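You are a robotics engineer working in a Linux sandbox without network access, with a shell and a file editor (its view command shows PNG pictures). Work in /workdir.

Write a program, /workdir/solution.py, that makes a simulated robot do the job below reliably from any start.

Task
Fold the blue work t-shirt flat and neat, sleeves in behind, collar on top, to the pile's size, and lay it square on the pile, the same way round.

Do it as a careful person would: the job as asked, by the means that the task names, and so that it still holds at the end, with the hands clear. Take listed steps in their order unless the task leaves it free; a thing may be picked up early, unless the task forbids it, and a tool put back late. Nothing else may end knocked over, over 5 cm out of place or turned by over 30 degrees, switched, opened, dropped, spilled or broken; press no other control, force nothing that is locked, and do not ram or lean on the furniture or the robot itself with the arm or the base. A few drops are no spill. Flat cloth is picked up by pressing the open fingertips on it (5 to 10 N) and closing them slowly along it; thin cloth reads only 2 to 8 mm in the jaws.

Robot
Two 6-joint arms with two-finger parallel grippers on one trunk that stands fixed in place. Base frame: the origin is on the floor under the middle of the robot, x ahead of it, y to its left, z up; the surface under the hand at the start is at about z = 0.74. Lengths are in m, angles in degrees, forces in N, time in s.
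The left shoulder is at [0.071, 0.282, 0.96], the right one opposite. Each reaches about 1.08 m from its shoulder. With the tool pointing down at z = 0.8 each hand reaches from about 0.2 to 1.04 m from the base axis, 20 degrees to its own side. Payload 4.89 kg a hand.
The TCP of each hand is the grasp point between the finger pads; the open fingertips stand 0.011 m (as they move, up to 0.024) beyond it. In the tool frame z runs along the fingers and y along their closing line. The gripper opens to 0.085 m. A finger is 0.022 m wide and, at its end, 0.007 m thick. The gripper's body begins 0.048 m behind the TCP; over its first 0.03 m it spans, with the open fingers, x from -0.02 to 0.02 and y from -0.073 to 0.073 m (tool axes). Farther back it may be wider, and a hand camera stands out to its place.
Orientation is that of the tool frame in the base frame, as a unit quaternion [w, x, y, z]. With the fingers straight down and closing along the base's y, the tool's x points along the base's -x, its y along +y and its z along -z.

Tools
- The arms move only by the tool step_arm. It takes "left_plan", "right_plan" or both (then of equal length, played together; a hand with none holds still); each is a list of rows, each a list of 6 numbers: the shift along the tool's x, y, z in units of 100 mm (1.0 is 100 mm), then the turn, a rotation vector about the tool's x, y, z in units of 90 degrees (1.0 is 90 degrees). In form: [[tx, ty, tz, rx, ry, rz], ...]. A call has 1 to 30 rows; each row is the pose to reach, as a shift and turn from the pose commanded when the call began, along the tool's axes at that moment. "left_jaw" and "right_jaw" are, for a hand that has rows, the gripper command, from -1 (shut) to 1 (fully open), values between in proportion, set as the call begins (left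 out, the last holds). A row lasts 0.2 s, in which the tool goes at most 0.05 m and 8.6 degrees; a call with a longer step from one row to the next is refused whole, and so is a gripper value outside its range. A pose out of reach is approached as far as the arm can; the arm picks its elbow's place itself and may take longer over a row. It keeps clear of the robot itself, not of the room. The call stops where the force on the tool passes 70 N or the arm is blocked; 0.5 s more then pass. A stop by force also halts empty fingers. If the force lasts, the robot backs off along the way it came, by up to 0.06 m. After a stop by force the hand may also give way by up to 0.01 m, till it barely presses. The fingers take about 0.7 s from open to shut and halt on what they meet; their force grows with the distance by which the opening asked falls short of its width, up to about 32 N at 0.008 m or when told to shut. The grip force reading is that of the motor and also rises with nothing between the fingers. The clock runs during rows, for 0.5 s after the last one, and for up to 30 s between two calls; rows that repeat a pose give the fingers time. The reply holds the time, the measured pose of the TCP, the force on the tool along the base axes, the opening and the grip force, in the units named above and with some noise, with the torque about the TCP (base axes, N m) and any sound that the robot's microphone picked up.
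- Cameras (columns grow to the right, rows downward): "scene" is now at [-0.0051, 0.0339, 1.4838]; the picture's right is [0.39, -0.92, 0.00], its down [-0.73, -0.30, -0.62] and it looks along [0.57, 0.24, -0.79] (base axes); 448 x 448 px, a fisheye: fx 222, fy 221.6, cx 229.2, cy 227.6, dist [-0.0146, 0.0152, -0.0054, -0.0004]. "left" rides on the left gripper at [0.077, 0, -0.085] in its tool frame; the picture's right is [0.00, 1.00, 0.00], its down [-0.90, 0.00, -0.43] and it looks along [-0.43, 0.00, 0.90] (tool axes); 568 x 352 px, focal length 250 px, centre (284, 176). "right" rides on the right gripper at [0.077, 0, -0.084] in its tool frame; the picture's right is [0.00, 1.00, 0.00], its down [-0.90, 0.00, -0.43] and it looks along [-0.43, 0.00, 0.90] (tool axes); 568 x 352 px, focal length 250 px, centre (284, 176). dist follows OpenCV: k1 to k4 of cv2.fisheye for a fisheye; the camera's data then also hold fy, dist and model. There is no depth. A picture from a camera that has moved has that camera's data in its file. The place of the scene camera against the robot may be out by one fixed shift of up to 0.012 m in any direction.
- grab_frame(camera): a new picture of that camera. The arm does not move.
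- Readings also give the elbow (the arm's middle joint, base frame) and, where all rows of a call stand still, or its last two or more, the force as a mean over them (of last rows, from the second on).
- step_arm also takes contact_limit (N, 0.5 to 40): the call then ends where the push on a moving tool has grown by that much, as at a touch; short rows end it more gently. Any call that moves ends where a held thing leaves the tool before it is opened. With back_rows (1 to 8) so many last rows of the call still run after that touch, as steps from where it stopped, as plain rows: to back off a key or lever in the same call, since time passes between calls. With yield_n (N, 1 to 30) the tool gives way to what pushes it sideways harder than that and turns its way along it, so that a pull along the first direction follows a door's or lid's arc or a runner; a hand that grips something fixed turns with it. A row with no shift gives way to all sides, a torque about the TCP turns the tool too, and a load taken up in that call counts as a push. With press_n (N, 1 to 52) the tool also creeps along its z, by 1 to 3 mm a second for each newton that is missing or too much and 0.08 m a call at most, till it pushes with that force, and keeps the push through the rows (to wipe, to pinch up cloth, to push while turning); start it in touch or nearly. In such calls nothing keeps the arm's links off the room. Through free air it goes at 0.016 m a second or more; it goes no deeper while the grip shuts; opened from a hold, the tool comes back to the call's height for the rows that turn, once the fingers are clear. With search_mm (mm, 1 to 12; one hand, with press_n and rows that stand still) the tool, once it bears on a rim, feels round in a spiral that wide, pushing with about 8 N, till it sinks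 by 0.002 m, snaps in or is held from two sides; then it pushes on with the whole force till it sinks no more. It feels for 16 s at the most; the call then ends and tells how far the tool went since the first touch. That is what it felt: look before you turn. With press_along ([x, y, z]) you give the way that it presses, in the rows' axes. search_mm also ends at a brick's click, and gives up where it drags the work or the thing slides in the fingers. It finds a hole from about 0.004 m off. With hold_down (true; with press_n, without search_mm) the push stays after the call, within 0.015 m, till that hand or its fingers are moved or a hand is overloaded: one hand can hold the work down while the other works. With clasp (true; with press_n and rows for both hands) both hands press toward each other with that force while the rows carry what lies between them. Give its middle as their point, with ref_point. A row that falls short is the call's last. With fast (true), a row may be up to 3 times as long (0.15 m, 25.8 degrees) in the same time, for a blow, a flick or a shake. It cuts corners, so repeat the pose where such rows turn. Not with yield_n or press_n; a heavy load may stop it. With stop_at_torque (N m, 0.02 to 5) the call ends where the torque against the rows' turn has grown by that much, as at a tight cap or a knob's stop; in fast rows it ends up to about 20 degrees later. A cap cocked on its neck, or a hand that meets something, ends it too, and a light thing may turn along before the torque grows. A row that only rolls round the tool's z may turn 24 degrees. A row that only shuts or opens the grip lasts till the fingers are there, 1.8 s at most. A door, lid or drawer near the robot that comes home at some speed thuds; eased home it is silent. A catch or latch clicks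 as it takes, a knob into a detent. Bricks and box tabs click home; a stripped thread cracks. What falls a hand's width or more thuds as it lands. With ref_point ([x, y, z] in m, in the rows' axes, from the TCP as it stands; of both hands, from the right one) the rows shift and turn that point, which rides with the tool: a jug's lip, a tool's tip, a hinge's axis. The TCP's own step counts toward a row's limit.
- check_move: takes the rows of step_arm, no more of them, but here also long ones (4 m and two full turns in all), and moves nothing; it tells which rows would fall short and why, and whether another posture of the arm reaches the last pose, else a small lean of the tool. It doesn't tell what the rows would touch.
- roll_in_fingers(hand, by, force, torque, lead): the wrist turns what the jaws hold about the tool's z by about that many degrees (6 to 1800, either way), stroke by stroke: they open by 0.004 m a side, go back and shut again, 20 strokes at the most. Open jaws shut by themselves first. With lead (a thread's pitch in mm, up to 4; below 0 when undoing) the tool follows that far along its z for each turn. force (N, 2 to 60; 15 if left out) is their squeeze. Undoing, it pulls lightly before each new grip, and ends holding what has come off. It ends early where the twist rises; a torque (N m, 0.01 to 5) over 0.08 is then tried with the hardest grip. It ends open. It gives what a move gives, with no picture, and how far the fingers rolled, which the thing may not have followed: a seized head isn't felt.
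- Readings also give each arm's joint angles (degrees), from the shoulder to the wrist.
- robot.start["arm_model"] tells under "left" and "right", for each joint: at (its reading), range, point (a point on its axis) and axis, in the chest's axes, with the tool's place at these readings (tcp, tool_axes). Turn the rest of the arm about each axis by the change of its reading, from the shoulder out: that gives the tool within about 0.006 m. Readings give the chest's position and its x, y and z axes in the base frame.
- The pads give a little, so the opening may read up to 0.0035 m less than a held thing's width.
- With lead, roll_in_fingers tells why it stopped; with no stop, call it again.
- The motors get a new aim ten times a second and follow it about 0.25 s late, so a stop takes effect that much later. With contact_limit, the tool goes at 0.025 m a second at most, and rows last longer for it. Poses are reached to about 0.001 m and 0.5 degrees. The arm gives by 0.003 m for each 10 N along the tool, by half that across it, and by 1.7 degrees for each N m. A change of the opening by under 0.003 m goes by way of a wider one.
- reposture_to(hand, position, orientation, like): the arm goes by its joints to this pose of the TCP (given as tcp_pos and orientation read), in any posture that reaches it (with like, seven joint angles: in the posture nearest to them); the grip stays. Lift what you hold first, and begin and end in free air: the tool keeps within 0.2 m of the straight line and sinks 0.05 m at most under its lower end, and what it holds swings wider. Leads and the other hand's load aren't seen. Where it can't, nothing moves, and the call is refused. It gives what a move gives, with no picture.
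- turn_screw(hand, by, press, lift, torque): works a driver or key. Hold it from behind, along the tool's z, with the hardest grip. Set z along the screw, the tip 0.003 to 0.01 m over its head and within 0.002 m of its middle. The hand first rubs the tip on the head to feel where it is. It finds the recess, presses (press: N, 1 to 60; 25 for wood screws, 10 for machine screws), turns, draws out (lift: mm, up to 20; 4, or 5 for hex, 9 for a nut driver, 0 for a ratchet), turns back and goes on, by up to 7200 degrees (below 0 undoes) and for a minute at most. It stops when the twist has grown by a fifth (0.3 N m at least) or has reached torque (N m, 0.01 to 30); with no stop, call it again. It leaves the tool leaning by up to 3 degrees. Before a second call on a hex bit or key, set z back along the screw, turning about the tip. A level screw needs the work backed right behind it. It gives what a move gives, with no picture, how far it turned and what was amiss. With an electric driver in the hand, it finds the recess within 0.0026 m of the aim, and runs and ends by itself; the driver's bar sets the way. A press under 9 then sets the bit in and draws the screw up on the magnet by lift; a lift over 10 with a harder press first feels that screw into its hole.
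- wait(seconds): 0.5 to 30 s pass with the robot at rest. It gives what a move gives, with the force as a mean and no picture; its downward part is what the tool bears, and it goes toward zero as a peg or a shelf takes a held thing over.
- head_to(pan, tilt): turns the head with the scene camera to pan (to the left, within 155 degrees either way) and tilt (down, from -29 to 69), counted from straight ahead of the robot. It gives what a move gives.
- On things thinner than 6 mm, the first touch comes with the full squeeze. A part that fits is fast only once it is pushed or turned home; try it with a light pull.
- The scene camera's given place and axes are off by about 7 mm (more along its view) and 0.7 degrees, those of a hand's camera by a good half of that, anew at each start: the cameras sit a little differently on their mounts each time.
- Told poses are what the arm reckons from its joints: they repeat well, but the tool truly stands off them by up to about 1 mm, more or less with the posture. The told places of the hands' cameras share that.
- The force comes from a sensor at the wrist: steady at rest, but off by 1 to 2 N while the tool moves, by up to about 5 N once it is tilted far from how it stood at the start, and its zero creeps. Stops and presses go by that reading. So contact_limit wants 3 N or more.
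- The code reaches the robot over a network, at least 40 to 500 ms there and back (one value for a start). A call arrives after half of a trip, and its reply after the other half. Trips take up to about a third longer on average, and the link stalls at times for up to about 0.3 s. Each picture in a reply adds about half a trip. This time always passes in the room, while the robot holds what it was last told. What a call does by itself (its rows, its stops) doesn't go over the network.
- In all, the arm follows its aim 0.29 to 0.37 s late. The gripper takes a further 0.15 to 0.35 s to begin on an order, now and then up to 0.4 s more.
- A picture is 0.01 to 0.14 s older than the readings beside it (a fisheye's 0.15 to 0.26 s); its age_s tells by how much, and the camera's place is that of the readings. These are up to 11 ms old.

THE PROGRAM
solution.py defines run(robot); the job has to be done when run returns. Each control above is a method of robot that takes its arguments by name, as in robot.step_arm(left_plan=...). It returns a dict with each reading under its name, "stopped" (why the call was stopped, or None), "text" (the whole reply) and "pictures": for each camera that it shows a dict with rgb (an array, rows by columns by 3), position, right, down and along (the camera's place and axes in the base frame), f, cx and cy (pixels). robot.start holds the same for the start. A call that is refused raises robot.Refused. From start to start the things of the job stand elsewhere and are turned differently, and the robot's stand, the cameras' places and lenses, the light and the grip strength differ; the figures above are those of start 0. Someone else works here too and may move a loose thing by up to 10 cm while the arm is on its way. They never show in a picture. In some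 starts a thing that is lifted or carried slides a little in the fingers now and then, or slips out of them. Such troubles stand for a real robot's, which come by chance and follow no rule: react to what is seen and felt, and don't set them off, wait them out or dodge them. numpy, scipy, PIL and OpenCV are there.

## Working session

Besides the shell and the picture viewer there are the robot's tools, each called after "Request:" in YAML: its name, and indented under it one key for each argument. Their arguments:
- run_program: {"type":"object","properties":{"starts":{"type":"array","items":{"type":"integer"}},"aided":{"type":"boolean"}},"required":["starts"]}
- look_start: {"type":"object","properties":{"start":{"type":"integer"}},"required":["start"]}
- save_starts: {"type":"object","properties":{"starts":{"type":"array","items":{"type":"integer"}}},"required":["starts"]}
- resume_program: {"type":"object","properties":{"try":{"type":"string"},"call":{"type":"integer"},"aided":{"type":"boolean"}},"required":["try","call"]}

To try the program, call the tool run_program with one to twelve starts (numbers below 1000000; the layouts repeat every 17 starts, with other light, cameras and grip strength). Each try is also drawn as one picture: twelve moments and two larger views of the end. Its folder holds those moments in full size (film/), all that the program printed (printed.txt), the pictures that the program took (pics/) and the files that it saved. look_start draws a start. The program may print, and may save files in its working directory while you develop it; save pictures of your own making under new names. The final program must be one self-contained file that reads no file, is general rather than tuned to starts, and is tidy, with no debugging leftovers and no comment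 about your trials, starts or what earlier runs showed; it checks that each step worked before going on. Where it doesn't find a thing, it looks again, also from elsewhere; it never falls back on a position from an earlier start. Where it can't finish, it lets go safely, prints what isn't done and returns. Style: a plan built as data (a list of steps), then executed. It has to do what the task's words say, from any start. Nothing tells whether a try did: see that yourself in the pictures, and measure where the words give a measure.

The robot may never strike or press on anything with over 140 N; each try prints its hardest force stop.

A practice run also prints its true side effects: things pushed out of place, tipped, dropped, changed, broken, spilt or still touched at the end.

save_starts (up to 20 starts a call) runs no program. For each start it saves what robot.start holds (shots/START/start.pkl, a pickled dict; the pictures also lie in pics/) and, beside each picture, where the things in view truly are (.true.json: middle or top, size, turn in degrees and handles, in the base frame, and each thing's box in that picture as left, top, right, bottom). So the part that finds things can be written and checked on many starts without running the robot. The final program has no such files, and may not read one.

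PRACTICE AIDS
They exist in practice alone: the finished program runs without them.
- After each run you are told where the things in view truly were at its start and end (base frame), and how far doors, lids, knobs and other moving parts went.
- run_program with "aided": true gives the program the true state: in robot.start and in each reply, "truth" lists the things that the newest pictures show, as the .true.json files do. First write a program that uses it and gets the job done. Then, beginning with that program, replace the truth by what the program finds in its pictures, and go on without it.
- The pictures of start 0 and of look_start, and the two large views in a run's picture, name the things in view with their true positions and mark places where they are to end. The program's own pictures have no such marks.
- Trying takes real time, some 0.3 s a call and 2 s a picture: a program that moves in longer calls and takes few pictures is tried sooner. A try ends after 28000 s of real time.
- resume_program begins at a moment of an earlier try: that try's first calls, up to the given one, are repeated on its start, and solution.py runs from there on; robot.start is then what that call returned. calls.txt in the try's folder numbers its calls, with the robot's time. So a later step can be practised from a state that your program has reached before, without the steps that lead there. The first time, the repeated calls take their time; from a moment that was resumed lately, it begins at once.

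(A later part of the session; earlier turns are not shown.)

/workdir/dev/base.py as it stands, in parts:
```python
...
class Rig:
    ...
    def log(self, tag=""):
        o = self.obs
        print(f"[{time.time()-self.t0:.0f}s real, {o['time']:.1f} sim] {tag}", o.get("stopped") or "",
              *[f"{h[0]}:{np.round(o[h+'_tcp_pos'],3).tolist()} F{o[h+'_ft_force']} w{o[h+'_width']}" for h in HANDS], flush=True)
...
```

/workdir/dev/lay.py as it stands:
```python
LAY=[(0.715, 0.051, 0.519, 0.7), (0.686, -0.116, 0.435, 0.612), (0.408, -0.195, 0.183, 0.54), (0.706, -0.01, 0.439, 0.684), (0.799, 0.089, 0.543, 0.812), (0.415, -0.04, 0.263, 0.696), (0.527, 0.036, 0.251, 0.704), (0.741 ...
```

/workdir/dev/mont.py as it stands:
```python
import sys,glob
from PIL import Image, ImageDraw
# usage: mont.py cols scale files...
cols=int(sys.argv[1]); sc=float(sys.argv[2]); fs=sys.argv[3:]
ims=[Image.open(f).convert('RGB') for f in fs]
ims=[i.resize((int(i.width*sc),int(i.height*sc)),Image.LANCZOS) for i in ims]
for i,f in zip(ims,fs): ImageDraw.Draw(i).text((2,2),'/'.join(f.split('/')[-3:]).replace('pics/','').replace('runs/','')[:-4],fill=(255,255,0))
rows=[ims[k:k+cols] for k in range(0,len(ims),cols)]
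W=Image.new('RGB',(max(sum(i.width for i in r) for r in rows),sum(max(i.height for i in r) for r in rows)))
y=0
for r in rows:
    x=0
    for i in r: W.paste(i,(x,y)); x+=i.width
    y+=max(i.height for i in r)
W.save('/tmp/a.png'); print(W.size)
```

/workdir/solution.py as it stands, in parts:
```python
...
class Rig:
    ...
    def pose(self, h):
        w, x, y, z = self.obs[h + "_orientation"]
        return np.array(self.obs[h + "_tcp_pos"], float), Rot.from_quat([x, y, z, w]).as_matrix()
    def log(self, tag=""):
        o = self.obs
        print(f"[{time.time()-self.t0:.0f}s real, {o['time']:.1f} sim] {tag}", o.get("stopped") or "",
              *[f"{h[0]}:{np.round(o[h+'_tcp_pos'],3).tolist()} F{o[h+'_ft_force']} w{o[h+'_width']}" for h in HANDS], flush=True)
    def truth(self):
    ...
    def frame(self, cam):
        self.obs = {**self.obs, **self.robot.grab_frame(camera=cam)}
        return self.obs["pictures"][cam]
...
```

View /tmp/a.png

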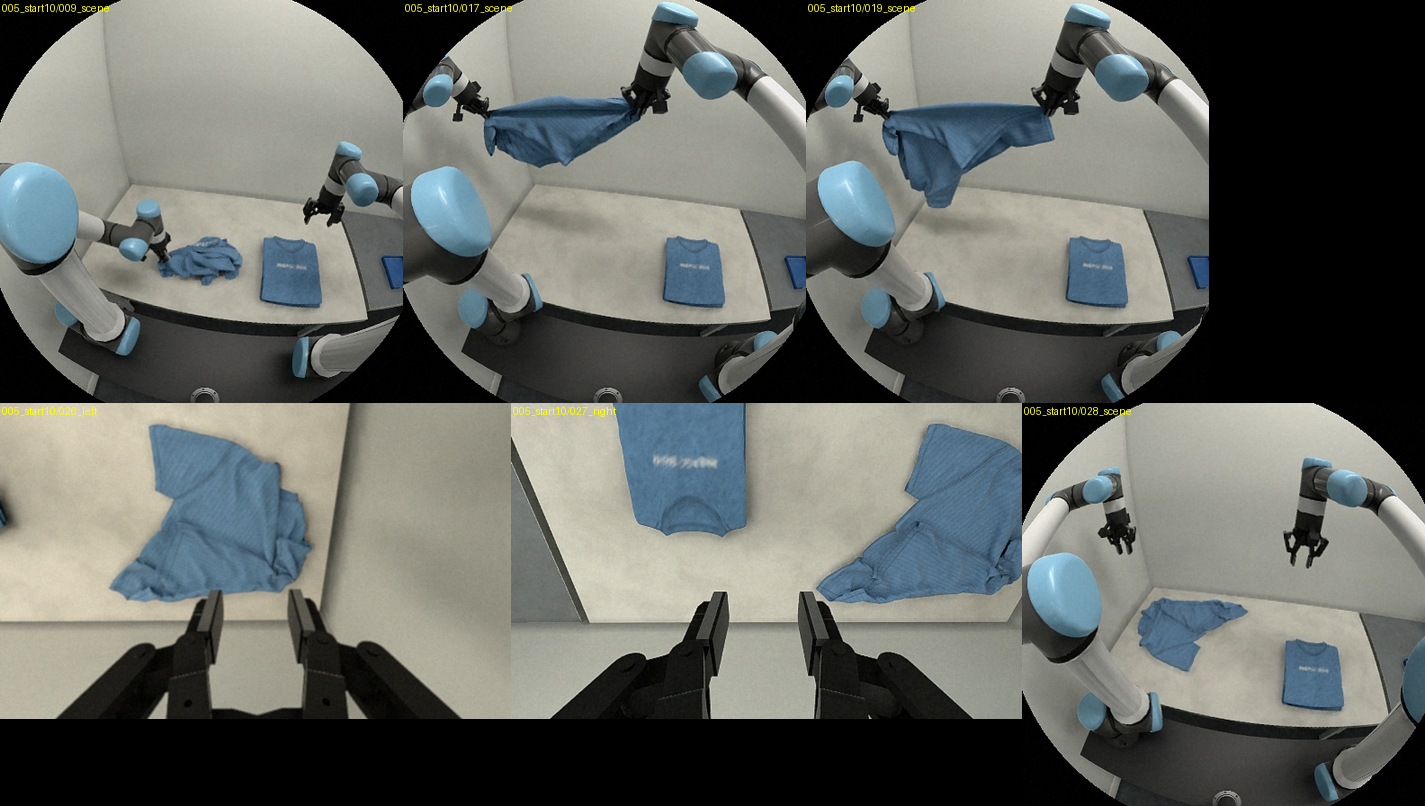

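```bash
cd /workdir; uptime; which gcc g++ cc clang rustc; python3 -c "
import importlib
for m in ('numba','torch','sklearn','skimage','matplotlib','mujoco','cffi'):
    print(m, importlib.util.find_spec(m) is not None)" 2>&1 | tr '\n' ' '; python3 --version; cat runs/005_start11/calls.txt | tr '\n' ';'; python3 - <<'EOF'
import pickle,numpy as np
for i in (0,1,4,8,14):
    d=pickle.load(open(f'/workdir/shots/{i}/start.pkl','rb'))
    print(i,d['arm_model']['left']['point'][0],d['head pan, tilt'],d['pictures']['scene']['position'],d['pictures']['scene']['f'],[ (d['pictures'][h]['f'], np.round(d['pictures'][h]['position']-d[h+'_tcp_pos'],3), d['pictures'][h]['along']) for h in ('left','right')])
EOF
```

```text
 11:33:37 up 21 min,  0 users,  load average: 0.00, 0.02, 0.00
Traceback (most recent call last):   File "<string>", line 4, in <module>     print(m, importlib.util.find_spec(m) is not None)              ^^^^^^^^^^^^^^ AttributeError: module 'importlib' has no attribute 'util' Python 3.13.15
1 1.2 s head_to;2 2.5 s step_arm;3 5.2 s step_arm;4 6.3 s step_arm;5 8.8 s step_arm;6 10.7 s step_arm;7 10.8 s grab_frame;8 13.2 s step_arm;9 14.9 s step_arm;10 16.0 s step_arm;11 18.3 s step_arm;12 22.2 s step_arm;13 22.3 s grab_frame;14 23.3 s step_arm;15 23.4 s grab_frame;16 29.9 s step_arm;17 32.1 s step_arm;18 33.2 s step_arm;19 33.3 s grab_frame;20 33.5 s grab_frame;21 33.6 s grab_frame;0 [0.06, 0.42, 0.0] [22.7, 51.8] [-0.0051  0.0339  1.4838] 222.0 [(249.6, array([-0.076,  0.   ,  0.085]), array([ 0.4311, -0.0013, -0.9023])), (249.6, array([-0.077,  0.   ,  0.083]), array([ 0.4314, -0.0017, -0.9022]))]
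1 [0.06, 0.42, 0.0] [-10.0, 47.9] [ 0.005  -0.016   1.4899] 222.0 [(249.6, array([-0.078, -0.   ,  0.084]), array([ 4.299e-01,  2.000e-04, -9.029e-01])), (249.6, array([-0.077,  0.   ,  0.084]), array([ 0.4304, -0.0011, -0.9027]))]
4 [0.06, 0.42, 0.0] [-2.3, 60.8] [-0.0105 -0.003   1.471 ] 222.0 [(249.6, array([-0.078, -0.001,  0.084]), array([ 0.4313, -0.0015, -0.9022])), (249.6, array([-0.077,  0.   ,  0.084]), array([ 0.4318, -0.0016, -0.902 ]))]
8 [0.06, 0.42, 0.0] [23.7, 49.5] [-0.003   0.0363  1.4875] 222.0 [(249.6, array([-0.076,  0.   ,  0.084]), array([ 4.299e-01,  6.000e-04, -9.029e-01])), (249.6, array([-0.077, -0.   ,  0.084]), array([ 0.4301,  0.0015, -0.9027]))]
14 [0.06, 0.42, 0.0] [-16.9, 58.5] [-0.0106 -0.023   1.4741] 222.0 [(249.6, array([-0.076,  0.   ,  0.084]), array([ 0.4306,  0.0028, -0.9026])), (249.6, array([-0.077,  0.   ,  0.083]), array([ 0.4308,  0.0026, -0.9024]))]which: no gcc in (/usr/local/sbin:/usr/local/bin:/usr/sbin:/usr/bin:/sbin:/bin)
which: no g++ in (/usr/local/sbin:/usr/local/bin:/usr/sbin:/usr/bin:/sbin:/bin)
which: no cc in (/usr/local/sbin:/usr/local/bin:/usr/sbin:/usr/bin:/sbin:/bin)
which: no clang in (/usr/local/sbin:/usr/local/bin:/usr/sbin:/usr/bin:/sbin:/bin)
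which: no rustc in (/usr/local/sbin:/usr/local/bin:/usr/sbin:/usr/bin:/sbin:/bin)
```

```bash
cd /workdir; cat > dev/core.py <<'EOF'
import numpy as np
import cv2
from scipy import ndimage
from scipy.spatial import cKDTree
from scipy.spatial.transform import Rotation

HANDS = ("left", "right")
OTHER = {"left": "right", "right": "left"}
SIDE = {"left": 1.0, "right": -1.0}
DOWN = np.diag([-1.0, 1.0, -1.0])
UP = np.array([0.0, 0.0, 1.0])
FULL_OPEN = 0.085


class Trouble(Exception):
    """A step did not work."""


def unit(v):
    return np.asarray(v, float) / (np.linalg.norm(v, axis=-1, keepdims=True) + 1e-12)


def heading(v):
    return np.degrees(np.arctan2(v[1], v[0]))


def direction(degrees):
    return np.stack([np.cos(np.radians(degrees)), np.sin(np.radians(degrees))], -1)


def wrap(degrees, period=360.0):
    return (degrees + period / 2) % period - period / 2


# ---------------------------------------------------------------- arms
# A pose is [x, y, z, spin, lean_x, lean_y]: the downward tool is spun about the
# vertical, then its tip leans along the lean vector (degrees).

def pose(xy, z, spin=0.0, lean=(0.0, 0.0)):
    return np.array([xy[0], xy[1], z, spin, lean[0], lean[1]], float)


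def moved(p, xy=None, z=None, turn=0.0):
    """The pose p at another place, turned about the vertical."""
    lean = np.hypot(p[4], p[5]) * direction(heading(p[4:]) + turn)
    return pose(p if xy is None else xy, p[2] if z is None else z, p[3] + turn, lean)


def axes_of(poses):
    flat = np.reshape(poses, (-1, 6))
    zero = np.zeros(len(flat))
    lean = Rotation.from_rotvec(np.c_[flat[:, 5], -flat[:, 4], zero], degrees=True)
    spin = Rotation.from_rotvec(np.c_[zero, zero, flat[:, 3]], degrees=True)
    return (lean.as_matrix() @ spin.as_matrix() @ DOWN).reshape(np.shape(poses)[:-1] + (3, 3))


def arm_base(hand):
    return np.array([0.06, 0.42 * SIDE[hand], 0.96])


def arm_shape(hand, poses):
    """Balls (middles, radii) that cover the arm, and how well the joints allow the poses."""
    side, base, axes = SIDE[hand], arm_base(hand), axes_of(poses)
    tcp, x, y, z = poses[..., :3], axes[..., 0], axes[..., 1], axes[..., 2]
    wrist3 = tcp - 0.242 * z
    out = wrist3 - base
    radius = np.hypot(out[..., 0], out[..., 1])
    turn = np.arctan2(out[..., 1], out[..., 0]) + side * np.arcsin(0.134 / np.maximum(radius, 0.134))
    ahead = np.stack([np.cos(turn), np.sin(turn), 0 * turn], -1)
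    across = np.cross(UP, ahead)
    link = np.cross(z, across)
    wrist2 = wrist3 - 0.1 * unit(link)
    wrist1 = wrist2 + side * 0.127 * across
    far, high = np.sum((wrist2 - base) * ahead, -1), wrist2[..., 2] - base[2]
    span = np.hypot(far, high)
    rise = np.arctan2(high, far) + np.arccos(np.clip((span ** 2 + 0.425 ** 2 - 0.392 ** 2) / (0.85 * span), -1, 1))
    elbow = base + 0.425 * (np.cos(rise)[..., None] * ahead + np.sin(rise)[..., None] * UP)
    inward = -side * 0.138 * across
    balls = [(base + inward + (elbow - base) * k / 4, 0.06) for k in range(5)]
    balls += [(elbow + (wrist1 - elbow) * k / 4, 0.055 if k in (0, 4) else 0.045) for k in range(5)]
    balls += [(wrist2, 0.055), (wrist3, 0.055), (tcp - 0.16 * z, 0.045), (tcp - 0.1 * z, 0.045),
              (tcp - 0.06 * z + 0.04 * y, 0.027), (tcp - 0.06 * z - 0.04 * y, 0.027),
              (tcp + 0.08 * x - 0.092 * z, 0.028), (tcp, 0.015)]
    middles, radii = np.stack([b[0] for b in balls], -2), np.array([b[1] for b in balls])
    roll = np.degrees(np.arccos(np.clip(-np.sum(unit(link) * x, -1), -1, 1)))
    own = ball_gap(middles[..., :5, :], radii[:5], middles[..., 12:, :], radii[12:])
    ease = np.min([0.805 - span, span - 0.17, radius - 0.22, (166 - roll) / 100, own - 0.02,
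                   np.linalg.norm(link, axis=-1) - 0.4], axis=0)
    return middles, radii, ease


def ball_gap(a, a_radii, b, b_radii):
    apart = np.linalg.norm(a[..., :, None, :] - b[..., None, :, :], axis=-1)
    return np.min(apart - a_radii[:, None] - b_radii, axis=(-1, -2))


def arms_gap(poses):
    return ball_gap(*arm_shape("left", poses["left"])[:2], *arm_shape("right", poses["right"])[:2])


class Table:
    """The table top; walls stand along its far and left edges."""

    def __init__(self, near=0.0, far=2.0, right=-2.0, left=2.0, z=0.74):
        self.near, self.far, self.right, self.left, self.z = near, far, right, left, z

    def inside(self, xy):
        x, y = np.moveaxis(np.asarray(xy), -1, 0)[:2]
        return np.min([x - self.near, self.far - x, y - self.right, self.left - y], axis=0)

    def ease(self, hand, poses):
        """Positive where the arm reaches the poses, clear of the table and the walls."""
        middles, radii, ease = arm_shape(hand, poses)
        room = np.min([self.far - 0.025 - middles[..., 0], self.left - 0.025 - middles[..., 1],
                       middles[..., 2] - self.z], axis=0) - radii
        return np.minimum(ease, room.min(-1))

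    def lean_out(self, hand, poses):
        """For each pose the least outward lean that brings it in reach, and the ease it has then."""
        leans = np.arange(0.0, 106.0, 5.0)
        tries = np.repeat(poses[..., None, :], len(leans), -2)
        tries[..., 4:] += leans[:, None] * outward(hand, poses)[..., None, :]
        ease = np.minimum(self.ease(hand, tries), 0.0)
        return leans[ease.argmax(-1)], ease.max(-1)


def outward(hand, poses):
    return unit(np.asarray(poses)[..., :2] - arm_base(hand)[:2])


class Arms:
    """Moves the hands along ways given in the base frame."""

    def __init__(self, robot):
        self.robot, self.now, self.table = robot, robot.start, Table()
        self.aim = {hand: self.measured(hand) for hand in HANDS}

    def measured(self, hand):
        w, x, y, z = self.now[hand + "_orientation"]
        axes, place = Rotation.from_quat([x, y, z, w]).as_matrix(), self.now[hand + "_tcp_pos"]
        lean = np.degrees(np.arccos(np.clip(-axes[2, 2], -1, 1))) * unit(axes[:2, 2])
        spun = DOWN @ axes_of(pose(place, 0, 0, lean)).T @ axes @ DOWN
        ahead = heading(outward(hand, place)) + 10 * SIDE[hand]
        return pose(place, place[2], ahead + wrap(heading(spun[:, 0]) - ahead), lean)

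    def force(self, hand):
        return np.array(self.now[hand + "_ft_force"])

    def width(self, hand):
        return self.now[hand + "_width"]

    def play(self, rows, jaws=None, **options):
        """Runs one pose a row. Returns why the arms stopped, or None."""
        for first in range(0, len(next(iter(rows.values()))), 30):
            call = dict(options)
            for hand, path in rows.items():
                part, axes = np.array(path[first:first + 30]), axes_of(self.aim[hand])
                shifts = (part[:, :3] - self.aim[hand][:3]) @ axes * 10
                turns = Rotation.from_matrix(axes.T @ axes_of(part)).as_rotvec(degrees=True) / 90
                call[hand + "_plan"] = np.c_[shifts, turns].tolist()
                if jaws and hand in jaws:
                    call[hand + "_jaw"] = float(np.clip(2 * jaws[hand] / FULL_OPEN - 1, -1, 1))
            self.now = self.robot.step_arm(**call)
            for hand, path in rows.items():
                asked, reached = path[first:first + 30][-1], self.measured(hand)
                exact = not (self.now["stopped"] or "press_n" in options)
                near = np.linalg.norm(asked[:3] - reached[:3]) < 0.01 and np.abs(asked[3:] - reached[3:]).max() < 4
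                self.aim[hand] = np.array(asked) if exact and near else reached
            if self.now["stopped"]:
                return self.now["stopped"]
        return None

    def trace(self, ways):
        """Closely spaced poses through the waypoints, leaning out wherever the reach needs it."""
        stops = {hand: np.array([self.aim[hand], *way]) for hand, way in ways.items()}
        marks = np.r_[0, np.cumsum(row_counts(stops, 0.015, 4.0) + 1e-3)]
        at = np.union1d(np.arange(0, marks[-1]), marks)
        paths = {}
        for hand, points in stops.items():
            path = resample(points, marks, at)
            lean = self.table.lean_out(hand, path)[0]
            eased = np.max(lean - 2.5 * np.abs(at[:, None] - at), axis=1)
            eased = np.maximum(lean, ndimage.uniform_filter1d(ndimage.maximum_filter1d(eased, 5), 5))
            eased = np.min([eased, 5 * at, lean[-1] + 5 * (at[-1] - at)], axis=0)
            path[:, 4:] += eased[:, None] * outward(hand, path)
            paths[hand] = path
        return paths

    def go(self, ways, speed=0.24, jaws=None, rest=0, fast=False):
        """Moves each hand through its waypoints, the hands in step."""
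        paths = self.trace(ways)
        marks = np.r_[0, np.cumsum(row_counts(paths, speed * 0.2, 20.0 if fast else 8.0))]
        at = np.r_[np.linspace(0, marks[-1], int(marks[-1]) + 2)[1:], [marks[-1]] * rest]
        rows = {hand: resample(path, marks, at) for hand, path in paths.items()}
        stopped = self.play(rows, jaws, **({"fast": True} if fast else {}))
        if stopped:
            raise Trouble(stopped)
        for hand, path in paths.items():
            if np.linalg.norm(path[-1, :3] - self.measured(hand)[:3]) > 0.02:
                raise Trouble(f"the {hand} hand fell short of its aim")

    def grip(self, hands, opening, rows=1, **options):
        self.play({hand: [self.aim[hand]] * rows for hand in hands}, dict.fromkeys(hands, opening), **options)


def row_counts(paths, step, turn):
    """How many rows each stretch of the paths takes."""
    steps = [np.diff(path, axis=0) for path in paths.values()]
    return np.max([np.maximum(np.linalg.norm(s[:, :3], axis=1) / step,
                              1.1 * np.linalg.norm(s[:, 3:], axis=1) / turn) for s in steps], axis=0)


def resample(points, marks, at):
    return np.stack([np.interp(at, marks, column) for column in np.transpose(points)], -1)


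def grasp_choices(table, hand, xy, z, closing, strict=1.0):
    """Poses that set both fingertips down at xy, with their costs, the best first."""
    ahead = heading(outward(hand, xy))
    spin, tilt = (g.ravel() for g in np.meshgrid(ahead + wrap(closing + 90 + np.arange(0, 360, 10.0) - ahead),
                                                 [0, 10, 20, 28, 35, 40, -10, -20, -30, -40]))
    poses = np.c_[np.tile([xy[0], xy[1], z], (len(spin), 1)), spin, tilt[:, None] * direction(spin)]
    cost = strict * np.abs(wrap(spin + 90 - closing, 180)) + np.abs(tilt) + 0.1 * np.abs(spin - ahead)
    order = [k for k in np.argsort(cost)]
    fits = table.ease(hand, poses) > 0
    order = [k for k in order if fits[k]]
    return poses[order], cost[order]


def choose_grasps(table, spots, z, strict=1.0):
    """A pose for each hand's (place, closing direction) with the arms clear of each other, and its cost."""
    found = {hand: grasp_choices(table, hand, xy, z, closing, strict) for hand, (xy, closing) in spots.items()}
    if any(len(cost) == 0 for _, cost in found.values()):
        return None, np.inf
    if len(found) == 1:
        (hand, (poses, cost)), = found.items()
        return {hand: poses[0]}, cost[0]
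    (left, left_cost), (right, right_cost) = ((p[:80], c[:80]) for p, c in (found[hand] for hand in HANDS))
    gap = arms_gap({"left": left[:, None], "right": right[None]})
    cost = np.where(gap > 0.03, left_cost[:, None] + right_cost + 500 * np.maximum(0.08 - gap, 0), np.inf)
    i, j = np.unravel_index(cost.argmin(), cost.shape)
    return ({"left": left[i], "right": right[j]} if np.isfinite(cost[i, j]) else None), cost[i, j]
EOF
cat > dev/dbg.py <<'EOF'

import time as _time
class Spy:
    """dev only: logs calls to a file"""
    def __init__(self, robot):
        self._r=robot; self.start=robot.start; self.Refused=robot.Refused; self._t=_time.time(); self.last=robot.start; self._n=0
        self._f=open("log.txt","w")
    def note(self,*a): print(*a,file=self._f,flush=True)
    def __getattr__(self,name):
        def call(**kw):
            o=getattr(self._r,name)(**kw); self._n+=1
            if 'time' not in o: self.note(self._n,name,o.get('text')); return o
            self.last=o
            odd=[l for l in o['text'].split('\n') if not l.startswith(('time','left_','right_','left joints','right joints','chest','head','pictures'))]
            k={a:(len(b) if a.endswith('plan') else (round(b,2) if isinstance(b,float) else b)) for a,b in kw.items()}
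            t=self.truth() if name=='grab_frame' else None
            self.note(f"{self._n} [{_time.time()-self._t:.0f}r {o['time']:.1f}s] {name} {k}", *[f"{h[0]}:{np.round(o[h+'_tcp_pos'],3).tolist()} F{o[h+'_ft_force']} w{o[h+'_width']}" for h in HANDS if h+'_plan' in kw], *odd, (t['own_corners'],t['neck'],t['lies_open'],t['top_z']) if t and 'own_corners' in t else (t or ''))
            return o
        return call
    def truth(self):
        for t in self.last.get("truth", []) or []:
            if t["name"].startswith("blue work"): return t
EOF
cat > dev/xp.py <<'EOF'

def setup(robot):
    robot=Spy(robot); a=Arms(robot)
    if not any(t["name"].startswith("folded") for t in robot.last.get("truth") or []): robot.grab_frame(camera="scene")
    p=max((t for t in robot.last["truth"] if t["name"].startswith("folded")),key=lambda t:t["centre"][2])
    _,_,x0,yl=min(LAY,key=lambda l:np.hypot(l[0]-p["centre"][0],l[1]-p["centre"][1]))
    a.table=Table(x0,x0+0.75,yl-1.4,yl); a.pile=p
    return robot,a
def see(robot,cam="scene"):
    robot.grab_frame(camera=cam); t=robot.truth()
    return np.array(t["own_corners"]+[t["neck"],t["centre"]])[:,:2]
def pinch(a, spots, opening=0.04, z=0.7645, strict=1.0, over=0.88):
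    g,_=choose_grasps(a.table,spots,z,strict); a.robot.note("grasp",g)
    a.go({h:[moved(a.aim[h],z=max(over,a.aim[h][2])),moved(p,z=over),moved(p,z=z+0.03)] for h,p in g.items()},speed=0.45,fast=True,jaws=dict.fromkeys(g,opening))
    a.go({h:[p] for h,p in g.items()},speed=0.06)
    a.grip(list(g),0)
    return g
def release(a,hands,opening=0.035,up=0.07):
    a.grip(hands,opening)
    a.go({h:[moved(a.aim[h],z=a.aim[h][2]+up)] for h in hands})
def look(a):
    T=a.table; yc=T.left-0.43
    a.go({"left":[pose([min(T.near+0.42,0.8),yc+0.05],1.36,0,[0,0])],"right":[pose([0.45,-0.3],1.15,0)]},speed=0.5,fast=True,jaws={"left":0.085})
    a.robot.grab_frame(camera="left")
    return see(a.robot)
EOF
python3 - <<'EOF'
import json
L=json.load(open('dev/layouts.json'))
open('dev/lay.py','w').write("\nLAY="+repr([(v['pile'][0],v['pile'][1],round(v['x0']+.015,3),round(v['yL'],3)) for v in L.values()])+"\n")
EOF
cat > dev/e4.py <<'EOF'

def run(robot):
    robot,a=setup(robot); T=a.table; yc=T.left-0.44
    robot.head_to(pan=10, tilt=42)
    K=see(robot)
    d=unit(K[5]-K[0])
    g=pinch(a,{"left":(K[0]+0.012*d,heading(d)+90)},over=0.95)
    xm=T.near+0.3
    L=g["left"]
    a.go({"left":[moved(L,z=1.1),moved(L,[xm,yc-0.2],1.58)]},rest=5)
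    see(robot)
    a.go({"left":[moved(L,[xm,yc-0.15],1.48),moved(L,[xm,yc+0.25],1.15)]})
    K=see(robot)
    d=unit(a.aim["left"][:2]-K[2])
    R=pinch(a,{"right":(K[2]+0.015*d,heading(d)+90)},strict=0.3)["right"]
    def both(x,z,w): return {"left":moved(L,[x,yc+w/2],z),"right":moved(R,[x,yc-w/2],z)}
    def go(*ws,**k): a.go({h:[w[h] for w in ws] for h in HANDS},**k)
    go(both(xm-0.05,1.25,0.5),both(T.near+0.15,1.3,0.68),rest=2)
    see(robot)
    go(both(T.near+0.17,1.2,0.68),both(T.near+0.58,0.85,0.68))
    see(robot)
    release(a,["right"],0.05,0.1)
    K=see(robot)
    d=unit(K[5]-K[3])
    R=pinch(a,{"right":(K[3]+0.015*d,heading(d)+90)},strict=0.3,over=0.93)["right"]
    go(both(xm,1.1,0.42),both(T.near+0.12,1.46,0.5),rest=3)
    see(robot)
    go(both(T.near+0.06,1.42,0.51),both(T.near+0.08,1.33,0.51),both(T.near+0.62,0.83,0.51),both(T.near+0.66,0.775,0.51))
    release(a,HANDS)
    look(a)
EOF
cat > dev/mk.sh <<'EOF'
cd /workdir; cat dev/core.py dev/dbg.py dev/lay.py dev/xp.py dev/$1.py > solution.py; python3 -c "import solution"; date
EOF
sh dev/mk.sh e4; python3 - <<'EOF'
import sys,pickle; sys.path.insert(0,'/workdir')
from solution import *
class R: start=pickle.load(open('/workdir/shots/0/start.pkl','rb'))
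a=Arms(R)
for h in HANDS:
    m,r,e=arm_shape(h,a.aim[h]); print(a.aim[h],m[5],R.start[h+'_elbow'],e)
p=pose([.6,.2],1.2,-40,[30,-20]); q=Rotation.from_matrix(axes_of(p)).as_quat()
a.now={**a.now,'left_orientation':[q[3],*q[:3]],'left_tcp_pos':p[:3]}; print(a.measured('left'),axes_of(p)[:,2])
import time; t=time.time(); P=a.trace({'left':[pose([.6,.1],1.6,20),pose([1.05,.3],.8,0)]}); print(time.time()-t); print(np.round(P['left'][::8],2))
EOF
```

```text
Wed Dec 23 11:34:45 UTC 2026
[6.4940000e-01 3.3240000e-01 1.0779000e+00 8.8817842e-15 0.0000000e+00
 0.0000000e+00] [0.15218722 0.42732339 1.37481669] [0.153, 0.42, 1.3749] 0.2045703537780863
[ 6.89400000e-01 -3.11700000e-01  1.03370000e+00  5.32907052e-15
  0.00000000e+00  0.00000000e+00] [ 0.20163293 -0.42580858  1.36066367] [0.202, -0.419, 1.3612] 0.19287498716372042
[  0.6   0.2   1.2 -40.   30.  -20. ] [ 0.48971886 -0.32647924 -0.80844712]
0.010222196578979492
[[  0.65   0.33   1.08   0.     0.     0.  ]
 [  0.64   0.28   1.19   4.18   0.     0.  ]
 [  0.63   0.24   1.3    8.37   2.85  -0.93]
 [  0.62   0.19   1.41  12.55  20.76  -8.68]
 [  0.61   0.14   1.51  16.74  37.79 -19.45]
 [  0.61   0.1    1.59  19.76  43.21 -25.16]
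 [  0.66   0.13   1.49  17.2   36.   -17.44]
 [  0.72   0.15   1.39  14.65  25.5  -10.29]
 [  0.78   0.18   1.28  12.09  15.64  -5.25]
 [  0.84   0.2    1.18   9.54   9.64  -2.68]
 [  0.89   0.23   1.08   6.98   8.77  -2.  ]
 [  0.95   0.26   0.98   4.43  10.33  -1.91]
 [  1.01   0.28   0.87   1.87  18.8   -2.75]]
```

Request:
run_program:
  starts: [11,10]
  aided: true

```text
start 11: the program crashed; ended at 42 s after 20 calls; force stops 0; side effects: work tee is still touched; picture: runs/006_start11/film.png
truly, at the start (base frame, m): blue work t-shirt middle [0.564, 0.065, 0.781], its own corners (two of the hem, then the upper outer ends) [[0.436, 0.127, 0.742], [0.567, 0.083, 0.741], [0.469, 0.001, 0.743], [0.506, 0.153, 0.741]], the middle of its top edge [0.701, 0.038, 0.749], 13% lying open; folded work t-shirt middle [0.608, -0.291, 0.769], turned -89.0 degrees; folded work t-shirt middle [0.614, -0.299, 0.749], turned -92.0 degrees
truly, at the end (base frame, m): blue work t-shirt middle [0.756, 0.265, 0.753], its own corners (two of the hem, then the upper outer ends) [[0.916, 0.611, 0.831], [0.599, 0.375, 0.747], [0.884, -0.118, 0.76], [0.514, 0.4, 0.741]], the middle of its top edge [0.594, 0.065, 0.742], 57% lying open
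Traceback (most recent call last):
  File "solution.py", line 316, in run
    R=pinch(a,{"right":(K[3]+0.015*d,heading(d)+90)},strict=0.3,over=0.93)["right"]
      ~~~~~^^^^^^^^^^^^^^^^^^^^^^^^^^^^^^^^^^^^^^^^^^^^^^^^^^^^^^^^^^^^^^^
  File "solution.py", line 280, in pinch
    a.go({h:[moved(a.aim[h],z=max(over,a.aim[h][2])),moved(p,z=over),moved(p,z=z+0.03)] for h,p in g.items()},speed=0.45,fast=True,jaws=dict.fromkeys(g,opening))
    ~~~~^^^^^^^^^^^^^^^^^^^^^^^^^^^^^^^^^^^^^^^^^^^^^^^^^^^^^^^^^^^^^^^^^^^^^^^^^^^^^^^^^^^^^^^^^^^^^^^^^^^^^^^^^^^^^^^^^^^^^^^^^^^^^^^^^^^^^^^^^^^^^^^^^^^^^^^^^
  File "solution.py", line 200, in go
    raise Trouble(f"the {hand} hand fell short of its aim")
<run_path>.Trouble: the right hand fell short of its aim

start 10: the program crashed; ended at 45 s after 20 calls; force stops 0; side effects: work tee is still touched; picture: runs/006_start10/film.png
truly, at the start (base frame, m): blue work t-shirt middle [0.501, 0.043, 0.781], its own corners (two of the hem, then the upper outer ends) [[0.368, 0.093, 0.742], [0.503, 0.061, 0.741], [0.412, -0.029, 0.743], [0.436, 0.125, 0.741]], the middle of its top edge [0.64, 0.028, 0.749], 13% lying open; folded work t-shirt middle [0.491, -0.289, 0.769], turned -92.0 degrees; folded work t-shirt middle [0.496, -0.3, 0.749], turned -95.0 degrees
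truly, at the end (base frame, m): blue work t-shirt middle [0.663, 0.277, 0.753], its own corners (two of the hem, then the upper outer ends) [[0.822, 0.631, 0.833], [0.493, 0.389, 0.758], [0.797, -0.091, 0.758], [0.42, 0.421, 0.741]], the middle of its top edge [0.512, 0.069, 0.742], 54% lying open
Traceback (most recent call last):
  File "solution.py", line 316, in run
    R=pinch(a,{"right":(K[3]+0.015*d,heading(d)+90)},strict=0.3,over=0.93)["right"]
      ~~~~~^^^^^^^^^^^^^^^^^^^^^^^^^^^^^^^^^^^^^^^^^^^^^^^^^^^^^^^^^^^^^^^
  File "solution.py", line 280, in pinch
    a.go({h:[moved(a.aim[h],z=max(over,a.aim[h][2])),moved(p,z=over),moved(p,z=z+0.03)] for h,p in g.items()},speed=0.45,fast=True,jaws=dict.fromkeys(g,opening))
    ~~~~^^^^^^^^^^^^^^^^^^^^^^^^^^^^^^^^^^^^^^^^^^^^^^^^^^^^^^^^^^^^^^^^^^^^^^^^^^^^^^^^^^^^^^^^^^^^^^^^^^^^^^^^^^^^^^^^^^^^^^^^^^^^^^^^^^^^^^^^^^^^^^^^^^^^^^^^^
  File "solution.py", line 200, in go
    raise Trouble(f"the {hand} hand fell short of its aim")
<run_path>.Trouble: the right hand fell short of its aim
```

```bash
cd /workdir; ls runs/006_start11; cut -c1-260 runs/006_start11/log.txt | grep -v ^grasp | sed "s/_plan//g; s/step_arm//; s/'//g"; python3 dev/mont.py 4 0.7 $(ls runs/006_start11/pics/*.png | tail -8) $(ls runs/006_start10/pics/*.png | tail -4)
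```

```text
calls.txt
film
film.png
log.txt
pics
printed.txt
solution.py
1 [0r 1.2s] head_to {pan: 10, tilt: 42} 
2 grab_frame taken
         0.        ,  -0.        ])}
3 [4r 3.4s]  {fast: True, left: 4, left_jaw: -0.06} l:[0.446, 0.122, 0.795] F[0.0, 0.9, -0.4] w0.0403 
4 [9r 4.7s]  {left: 3} l:[0.447, 0.122, 0.766] F[0.0, 1.7, 3.0] w0.0403 
5 [25r 7.2s]  {left: 1, left_jaw: -1.0} l:[0.447, 0.122, 0.767] F[-0.4, 0.2, 7.8] w0.0033 
6 [60r 12.8s]  {left: 24} l:[0.627, 0.06, 1.58] F[0.2, 1.0, -1.5] w0.0026 
7 grab_frame taken
8 [86r 17.5s]  {left: 15} l:[0.628, 0.509, 1.151] F[0.6, 0.4, -0.6] w0.0026 
9 grab_frame taken
       -0.00000000e+00,  0.00000000e+00])}
10 [99r 19.9s]  {fast: True, right: 7, right_jaw: -0.06} r:[0.688, 0.053, 0.794] F[0.0, -0.8, 0.0] w0.0399 
11 [106r 21.2s]  {right: 3} r:[0.688, 0.053, 0.766] F[-0.1, -0.7, 3.7] w0.0403 
12 [143r 26.9s]  {right: 1, right_jaw: -1.0} r:[0.688, 0.053, 0.767] F[0.8, 0.0, 4.3] w0.0036 
13 [174r 31.7s]  {left: 16, right: 16} l:[0.478, 0.6, 1.3] F[0.2, -0.1, -2.0] w0.0026 r:[0.477, -0.08, 1.3] F[0.2, -0.3, -0.6] w0.0036 
14 grab_frame taken
15 [198r 35.9s]  {left: 15, right: 15} l:[0.906, 0.6, 0.85] F[-0.7, -0.3, -1.2] w0.0026 r:[0.906, -0.08, 0.85] F[0.5, -0.2, 0.1] w0.0036 
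16 grab_frame taken
17 [209r 37.5s]  {right: 1, right_jaw: 0.18} r:[0.906, -0.08, 0.85] F[-0.1, 0.0, 0.0] w0.0502 
18 [216r 38.9s]  {right: 3} r:[0.907, -0.08, 0.95] F[-0.3, -0.5, 0.0] w0.0502 
19 grab_frame taken
        1.89873397])}
20 [233r 42.0s]  {fast: True, right: 9, right_jaw: -0.06} r:[0.57, 0.34, 0.932] F[-0.1, 0.4, 0.7] w0.0399 right hand out of reach, approached as far as the arm can: row 7 (row 7: the arm would meet the other arm; short by 0.041 m and 6.0 deg
(1336, 939)
```

View /tmp/a.png

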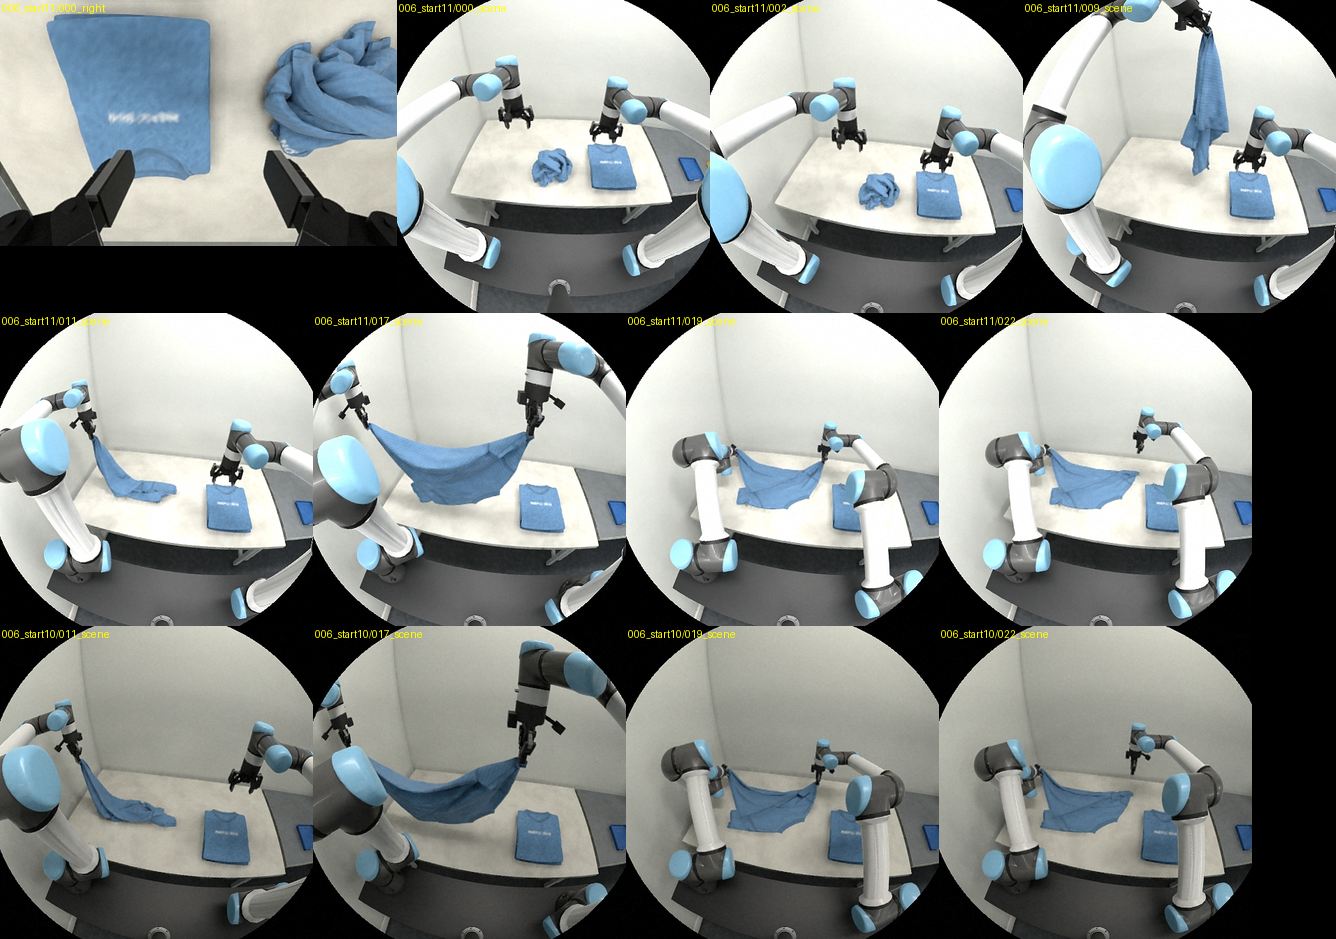

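```bash
cd /workdir; python3 - <<'EOF'
import re
s=open('dev/dbg.py').read()
s=s.replace("""            if 'time' not in o: self.note(self._n,name,o.get('text')); return o
            self.last=o
""","""            self.last=o={**self.last,**o}
""").replace("print(*a,file=self._f,flush=True)","print(*a,file=self._f,flush=True)")
s=s.replace("import time as _time","import time as _time\nnp.set_printoptions(precision=3,suppress=True,linewidth=300)")
open('dev/dbg.py','w').write(s)
s=open('dev/xp.py').read()
s=s.replace("    a.table=Table","    a.lay=int(np.argmin([np.hypot(l[0]-p['centre'][0],l[1]-p['centre'][1]) for l in LAY]))\n    a.table=Table")
s+='''
def run(robot):
    try: main(robot)
    except Exception as e:
        import traceback; print("FAIL",repr(e)[:200],[f.lineno for f in traceback.extract_tb(e.__traceback__)])
def carry(a,G,*ws,**k):
    a.go({h:[moved(G[h],[w[0],w[1]+SIDE[h]*w[3]/2],w[2]) for w in ws] for h in HANDS},**k)
def stretch(a,G,x,y,z,w,most):
    while w<most:
        w+=0.012; carry(a,G,(x,y,z,w))
        if a.force("right")[1]-a.force("left")[1]>5: break
    return w
'''
open('dev/xp.py','w').write(s)
EOF
cat > dev/e5.py <<'EOF'

def main(robot):
    robot,a=setup(robot); T=a.table; yc=T.left-0.44
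    side=a.lay in (11,15,2)
    H="right" if side else "left"; O=OTHER[H]; s=SIDE[H]
    robot.head_to(pan=10, tilt=42)
    K=see(robot)
    d=unit(K[5]-K[0])
    if side: a.go({"left":[pose([0.5,0.4],1.1)]},speed=0.5,fast=True)
    G=pinch(a,{H:(K[0]+0.012*d,heading(d)+90)},over=0.95)
    xm=max(T.near+0.3,0.55)
    L=G[H]; ym=yc-0.15*side
    a.go({H:[moved(L,z=1.1),moved(L,[xm,ym-0.15*s],1.56),moved(L,[xm,ym-0.15*s],1.48),moved(L,[xm,ym+0.25*s],1.15)]})
    K=see(robot)
    d=unit(a.aim[H][:2]-K[2])
    G.update(pinch(a,{O:(K[2]+0.015*d,heading(d)+90)},strict=0.3))
    xn=max(T.near+0.15,0.4)
    carry(a,G,(xm-0.05,yc,1.25,0.5),(xn,yc,1.27,0.70),(xn,yc,1.2,0.70),(T.near+0.6,yc,0.8,0.70))
    see(robot)
    release(a,["left"],0.05,0.1)
    K=see(robot)
    d=unit(K[5]-K[3])
    G.update(pinch(a,{"left":(K[3]+0.015*d,heading(d)+90)},strict=0.3,over=0.93))
    if side:
        carry(a,G,(xm,yc,1.1,0.42),(xn,yc,1.44,0.47))
        w=stretch(a,G,xn,yc,1.44,0.47,0.51)
        see(robot)
        carry(a,G,(xn-0.06,yc,1.42,w),(xn-0.05,yc,1.33,w),(T.near+0.62,yc,0.83,w),(T.near+0.65,yc,0.775,w))
        release(a,HANDS); look(a); return
    carry(a,G,(xm,yc,1.1,0.55),(xn,yc,1.33,0.60))
    w=stretch(a,G,xn,yc,1.33,0.60,0.70)
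    see(robot)
    carry(a,G,(xn,yc,1.25,w),(T.near+0.60,yc,0.83,w),(T.near+0.64,yc,0.775,w))
    release(a,HANDS); K=look(a)
    l,r=sorted(K[:2],key=lambda p:-p[1])
    G=pinch(a,{"left":(l+[0.022,-0.015],0),"right":(r+[0.022,0.015],0)})
    carry(a,G,(xm,yc,1.1,0.37),(xm,yc,1.42,0.37),(xn,yc,1.42,0.37))
    w=stretch(a,G,xn,yc,1.42,0.37,0.47)
    see(robot)
    carry(a,G,(xn-0.06,yc,1.42,w),(xn-0.05,yc,1.33,w),(T.near+0.62,yc,0.83,w),(T.near+0.65,yc,0.775,w))
    release(a,HANDS); look(a)
EOF
cat > dev/lg.sh <<'EOF'
cut -c1-${W:-230} /workdir/runs/$1/log.txt | sed "s/_plan//g; s/step_arm//; s/'//g; s/, /,/g; s/0\././g; s/array//g; s/left/l/g; s/right/r/g;s/fast: True/F/"
EOF
sh dev/mk.sh e5
```

```text
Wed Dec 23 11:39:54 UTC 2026
```

Request:
run_program:
  starts: [11,10,15,6,2,5]
  aided: true

```text
start 11: the program ran to its end; ended at 64 s after 33 calls; force stops 0; side effects: none; picture: runs/007_start11/film.png
truly, at the start (base frame, m): blue work t-shirt middle [0.564, 0.065, 0.781], its own corners (two of the hem, then the upper outer ends) [[0.436, 0.127, 0.742], [0.567, 0.083, 0.741], [0.469, 0.001, 0.743], [0.506, 0.153, 0.741]], the middle of its top edge [0.701, 0.038, 0.749], 13% lying open; folded work t-shirt middle [0.608, -0.291, 0.769], turned -89.0 degrees; folded work t-shirt middle [0.614, -0.299, 0.749], turned -92.0 degrees
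truly, at the end (base frame, m): blue work t-shirt middle [0.755, 0.295, 0.745], its own corners (two of the hem, then the upper outer ends) [[1.049, -0.011, 0.76], [0.622, -0.056, 0.743], [0.528, 0.375, 0.741], [0.971, 0.51, 0.774]], the middle of its top edge [0.672, 0.57, 0.742], 83% lying open; folded work t-shirt middle [0.608, -0.291, 0.769], turned -89.0 degrees; folded work t-shirt middle [0.614, -0.299, 0.749], turned -92.0 degrees

start 10: the program ran to its end; ended at 108 s after 51 calls; force stops 0; side effects: none; picture: runs/007_start10/film.png
truly, at the start (base frame, m): blue work t-shirt middle [0.501, 0.043, 0.781], its own corners (two of the hem, then the upper outer ends) [[0.368, 0.093, 0.742], [0.503, 0.061, 0.741], [0.412, -0.029, 0.743], [0.436, 0.125, 0.741]], the middle of its top edge [0.64, 0.028, 0.749], 13% lying open; folded work t-shirt middle [0.491, -0.289, 0.769], turned -92.0 degrees; folded work t-shirt middle [0.496, -0.3, 0.749], turned -95.0 degrees
truly, at the end (base frame, m): blue work t-shirt middle [0.581, 0.295, 0.749], its own corners (two of the hem, then the upper outer ends) [[0.881, 0.553, 0.748], [0.878, 0.077, 0.756], [0.375, 0.056, 0.774], [0.36, 0.511, 0.781]], the middle of its top edge [0.366, 0.291, 0.742], 73% lying open; folded work t-shirt middle [0.491, -0.289, 0.769], turned -92.0 degrees; folded work t-shirt middle [0.496, -0.3, 0.749], turned -95.0 degrees

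start 15: the program ran to its end; ended at 57 s after 32 calls; force stops 0; side effects: none; picture: runs/007_start15/film.png
truly, at the start (base frame, m): blue work t-shirt middle [0.478, -0.057, 0.781], its own corners (two of the hem, then the upper outer ends) [[0.338, -0.034, 0.742], [0.476, -0.039, 0.741], [0.405, -0.145, 0.743], [0.398, 0.011, 0.741]], the middle of its top edge [0.617, -0.044, 0.749], 13% lying open; folded work t-shirt middle [0.512, -0.346, 0.769], turned -70.0 degrees; folded work t-shirt middle [0.516, -0.355, 0.749], turned -73.0 degrees
truly, at the end (base frame, m): blue work t-shirt middle [0.692, 0.29, 0.747], its own corners (two of the hem, then the upper outer ends) [[0.99, -0.007, 0.756], [0.563, -0.06, 0.748], [0.42, 0.348, 0.741], [0.883, 0.504, 0.753]], the middle of its top edge [0.6, 0.523, 0.742], 81% lying open; folded work t-shirt middle [0.512, -0.346, 0.769], turned -70.0 degrees; folded work t-shirt middle [0.516, -0.355, 0.749], turned -73.0 degrees

start 6: the program ran to its end; ended at 98 s after 53 calls; force stops 0; side effects: none; picture: runs/007_start6/film.png
truly, at the start (base frame, m): blue work t-shirt middle [0.527, 0.036, 0.781], its own corners (two of the hem, then the upper outer ends) [[0.398, 0.096, 0.742], [0.53, 0.054, 0.741], [0.433, -0.03, 0.743], [0.468, 0.123, 0.741]], the middle of its top edge [0.665, 0.011, 0.749], 13% lying open; folded work t-shirt middle [0.514, -0.379, 0.769], turned -104.0 degrees; folded work t-shirt middle [0.515, -0.382, 0.749], turned -107.0 degrees
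truly, at the end (base frame, m): blue work t-shirt middle [0.604, 0.243, 0.747], its own corners (two of the hem, then the upper outer ends) [[0.896, 0.487, 0.76], [0.869, 0.035, 0.746], [0.402, -0.006, 0.76], [0.405, 0.435, 0.774]], the middle of its top edge [0.398, 0.237, 0.742], 77% lying open; folded work t-shirt middle [0.514, -0.379, 0.769], turned -104.0 degrees; folded work t-shirt middle [0.515, -0.382, 0.749], turned -107.0 degrees

start 2: the program ran to its end; ended at 32 s after 13 calls; force stops 0; side effects: work tee is still touched; pressed on the robot itself with the arm or base; picture: runs/007_start2/film.png
truly, at the start (base frame, m): blue work t-shirt middle [0.408, -0.195, 0.781], its own corners (two of the hem, then the upper outer ends) [[0.283, -0.127, 0.742], [0.411, -0.177, 0.741], [0.309, -0.254, 0.743], [0.354, -0.105, 0.741]], the middle of its top edge [0.544, -0.229, 0.749], 13% lying open; folded work t-shirt middle [0.487, -0.538, 0.769], turned -84.0 degrees; folded work t-shirt middle [0.492, -0.54, 0.749], turned -87.0 degrees
truly, at the end (base frame, m): blue work t-shirt middle [0.423, -0.094, 0.84], its own corners (two of the hem, then the upper outer ends) [[0.389, -0.243, 1.217], [0.382, -0.344, 0.764], [0.51, 0.173, 0.751], [0.343, -0.127, 0.816]], the middle of its top edge [0.363, 0.091, 0.752], 19% lying open
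FAIL Trouble("stopped in row 19 (left hand): the arm was blocked (forearm on the robot's body); the commanded pose is now the measured one") [295, 322, 299, 197]

start 5: the program ran to its end; ended at 101 s after 45 calls; force stops 0; side effects: none; picture: runs/007_start5/film.png
truly, at the start (base frame, m): blue work t-shirt middle [0.415, -0.04, 0.781], its own corners (two of the hem, then the upper outer ends) [[0.275, -0.014, 0.742], [0.413, -0.022, 0.741], [0.34, -0.127, 0.743], [0.336, 0.029, 0.741]], the middle of its top edge [0.555, -0.03, 0.749], 13% lying open; folded work t-shirt middle [0.527, -0.293, 0.769], turned -77.0 degrees; folded work t-shirt middle [0.531, -0.294, 0.749], turned -80.0 degrees
truly, at the end (base frame, m): blue work t-shirt middle [0.608, 0.257, 0.748], its own corners (two of the hem, then the upper outer ends) [[0.905, 0.501, 0.749], [0.91, 0.052, 0.757], [0.398, 0.026, 0.763], [0.395, 0.483, 0.763]], the middle of its top edge [0.399, 0.249, 0.742], 74% lying open; folded work t-shirt middle [0.527, -0.293, 0.769], turned -77.0 degrees; folded work t-shirt middle [0.531, -0.294, 0.749], turned -80.0 degrees
```

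```bash
cd /workdir; for i in 11 10 15 6 2 5; do W=420 sh dev/lg.sh 007_start$i | tail -1; done
```

```text
33 [475r 63.3s] grab_frame {camera: scene} taken ([[1.049,-.011,.76],[.622,-.056,.743],[.528,.375,.741],[.971,.51,.774]],[.672,.57,.742],.83,.782)
51 [685r 107.0s] grab_frame {camera: scene} taken ([[.881,.553,.748],[.878,.077,.756],[.375,.056,.774],[.36,.511,.781]],[.366,.291,.742],.73,.79)
32 [416r 57.0s] grab_frame {camera: scene} taken ([[.99,-.007,.756],[.563,-.06,.748],[.42,.348,.741],[.883,.504,.753]],[.6,.523,.742],.81,.783)
53 [685r 97.3s] grab_frame {camera: scene} taken ([[.896,.487,.76],[.869,.035,.746],[.402,-.006,.76],[.405,.435,.774]],[.398,.237,.742],.77,.785)
13 [270r 31.9s]  {l: 30,r: 30} l:[.403,.447,1.257] F[-1.1,-.9,.4] w.0 r:[.4,-.249,1.237] F[-.1,.7,-1.1] w.0029 l hand out of reach,approached as far as the arm can: row 18 (row 18: the arm would meet the robots body; short by .03 m and 2.0 degrees) the l forearm leant on something,up to 127 N hardest press of base,trunk or arm so far: 119 N stops so far: 1 st
45 [690r 99.9s] grab_frame {camera: scene} taken ([[.905,.501,.749],[.91,.052,.757],[.398,.026,.763],[.395,.483,.763]],[.399,.249,.742],.74,.793)
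```

```bash
cd /workdir; W=520 sh dev/lg.sh 007_start2 | tail -6 | head -5; python3 dev/mont.py 3 0.85 $(for i in 11 10 15 6 5; do ls runs/007_start$i/pics/*left.png | tail -1; done) runs/007_start2/film/11*.png $(for i in 10 6; do ls runs/007_start$i/pics/*left.png | tail -2 | head -1; done) $(ls runs/007_start10/pics/*scene.png | tail -2 | head -1)
```

```text
9 [109r 17.2s] grab_frame {camera: scene} taken ([[.539,-.294,1.131],[.449,-.097,.766],[.635,.031,.741],[.64,.001,.779]],[.653,.133,.744],.22,1.14)
grasp {l: ([   .631,   .016,   .764,-104.402,  -.   ,  -.   ])}
10 [134r 2.4s]  {F,l: 8,l_jaw: -.06} l:[.632,.016,.794] F[.1,-1.3,.2] w.04 
11 [147r 21.7s]  {l: 3} l:[.632,.018,.771] F[-2.0,1.2,15.6] w.0412 
12 [215r 27.4s]  {l: 1,l_jaw: -1.0} l:[.631,.016,.772] F[-2.9,-2.7,16.7] w.0032 
(1508, 1019)
```

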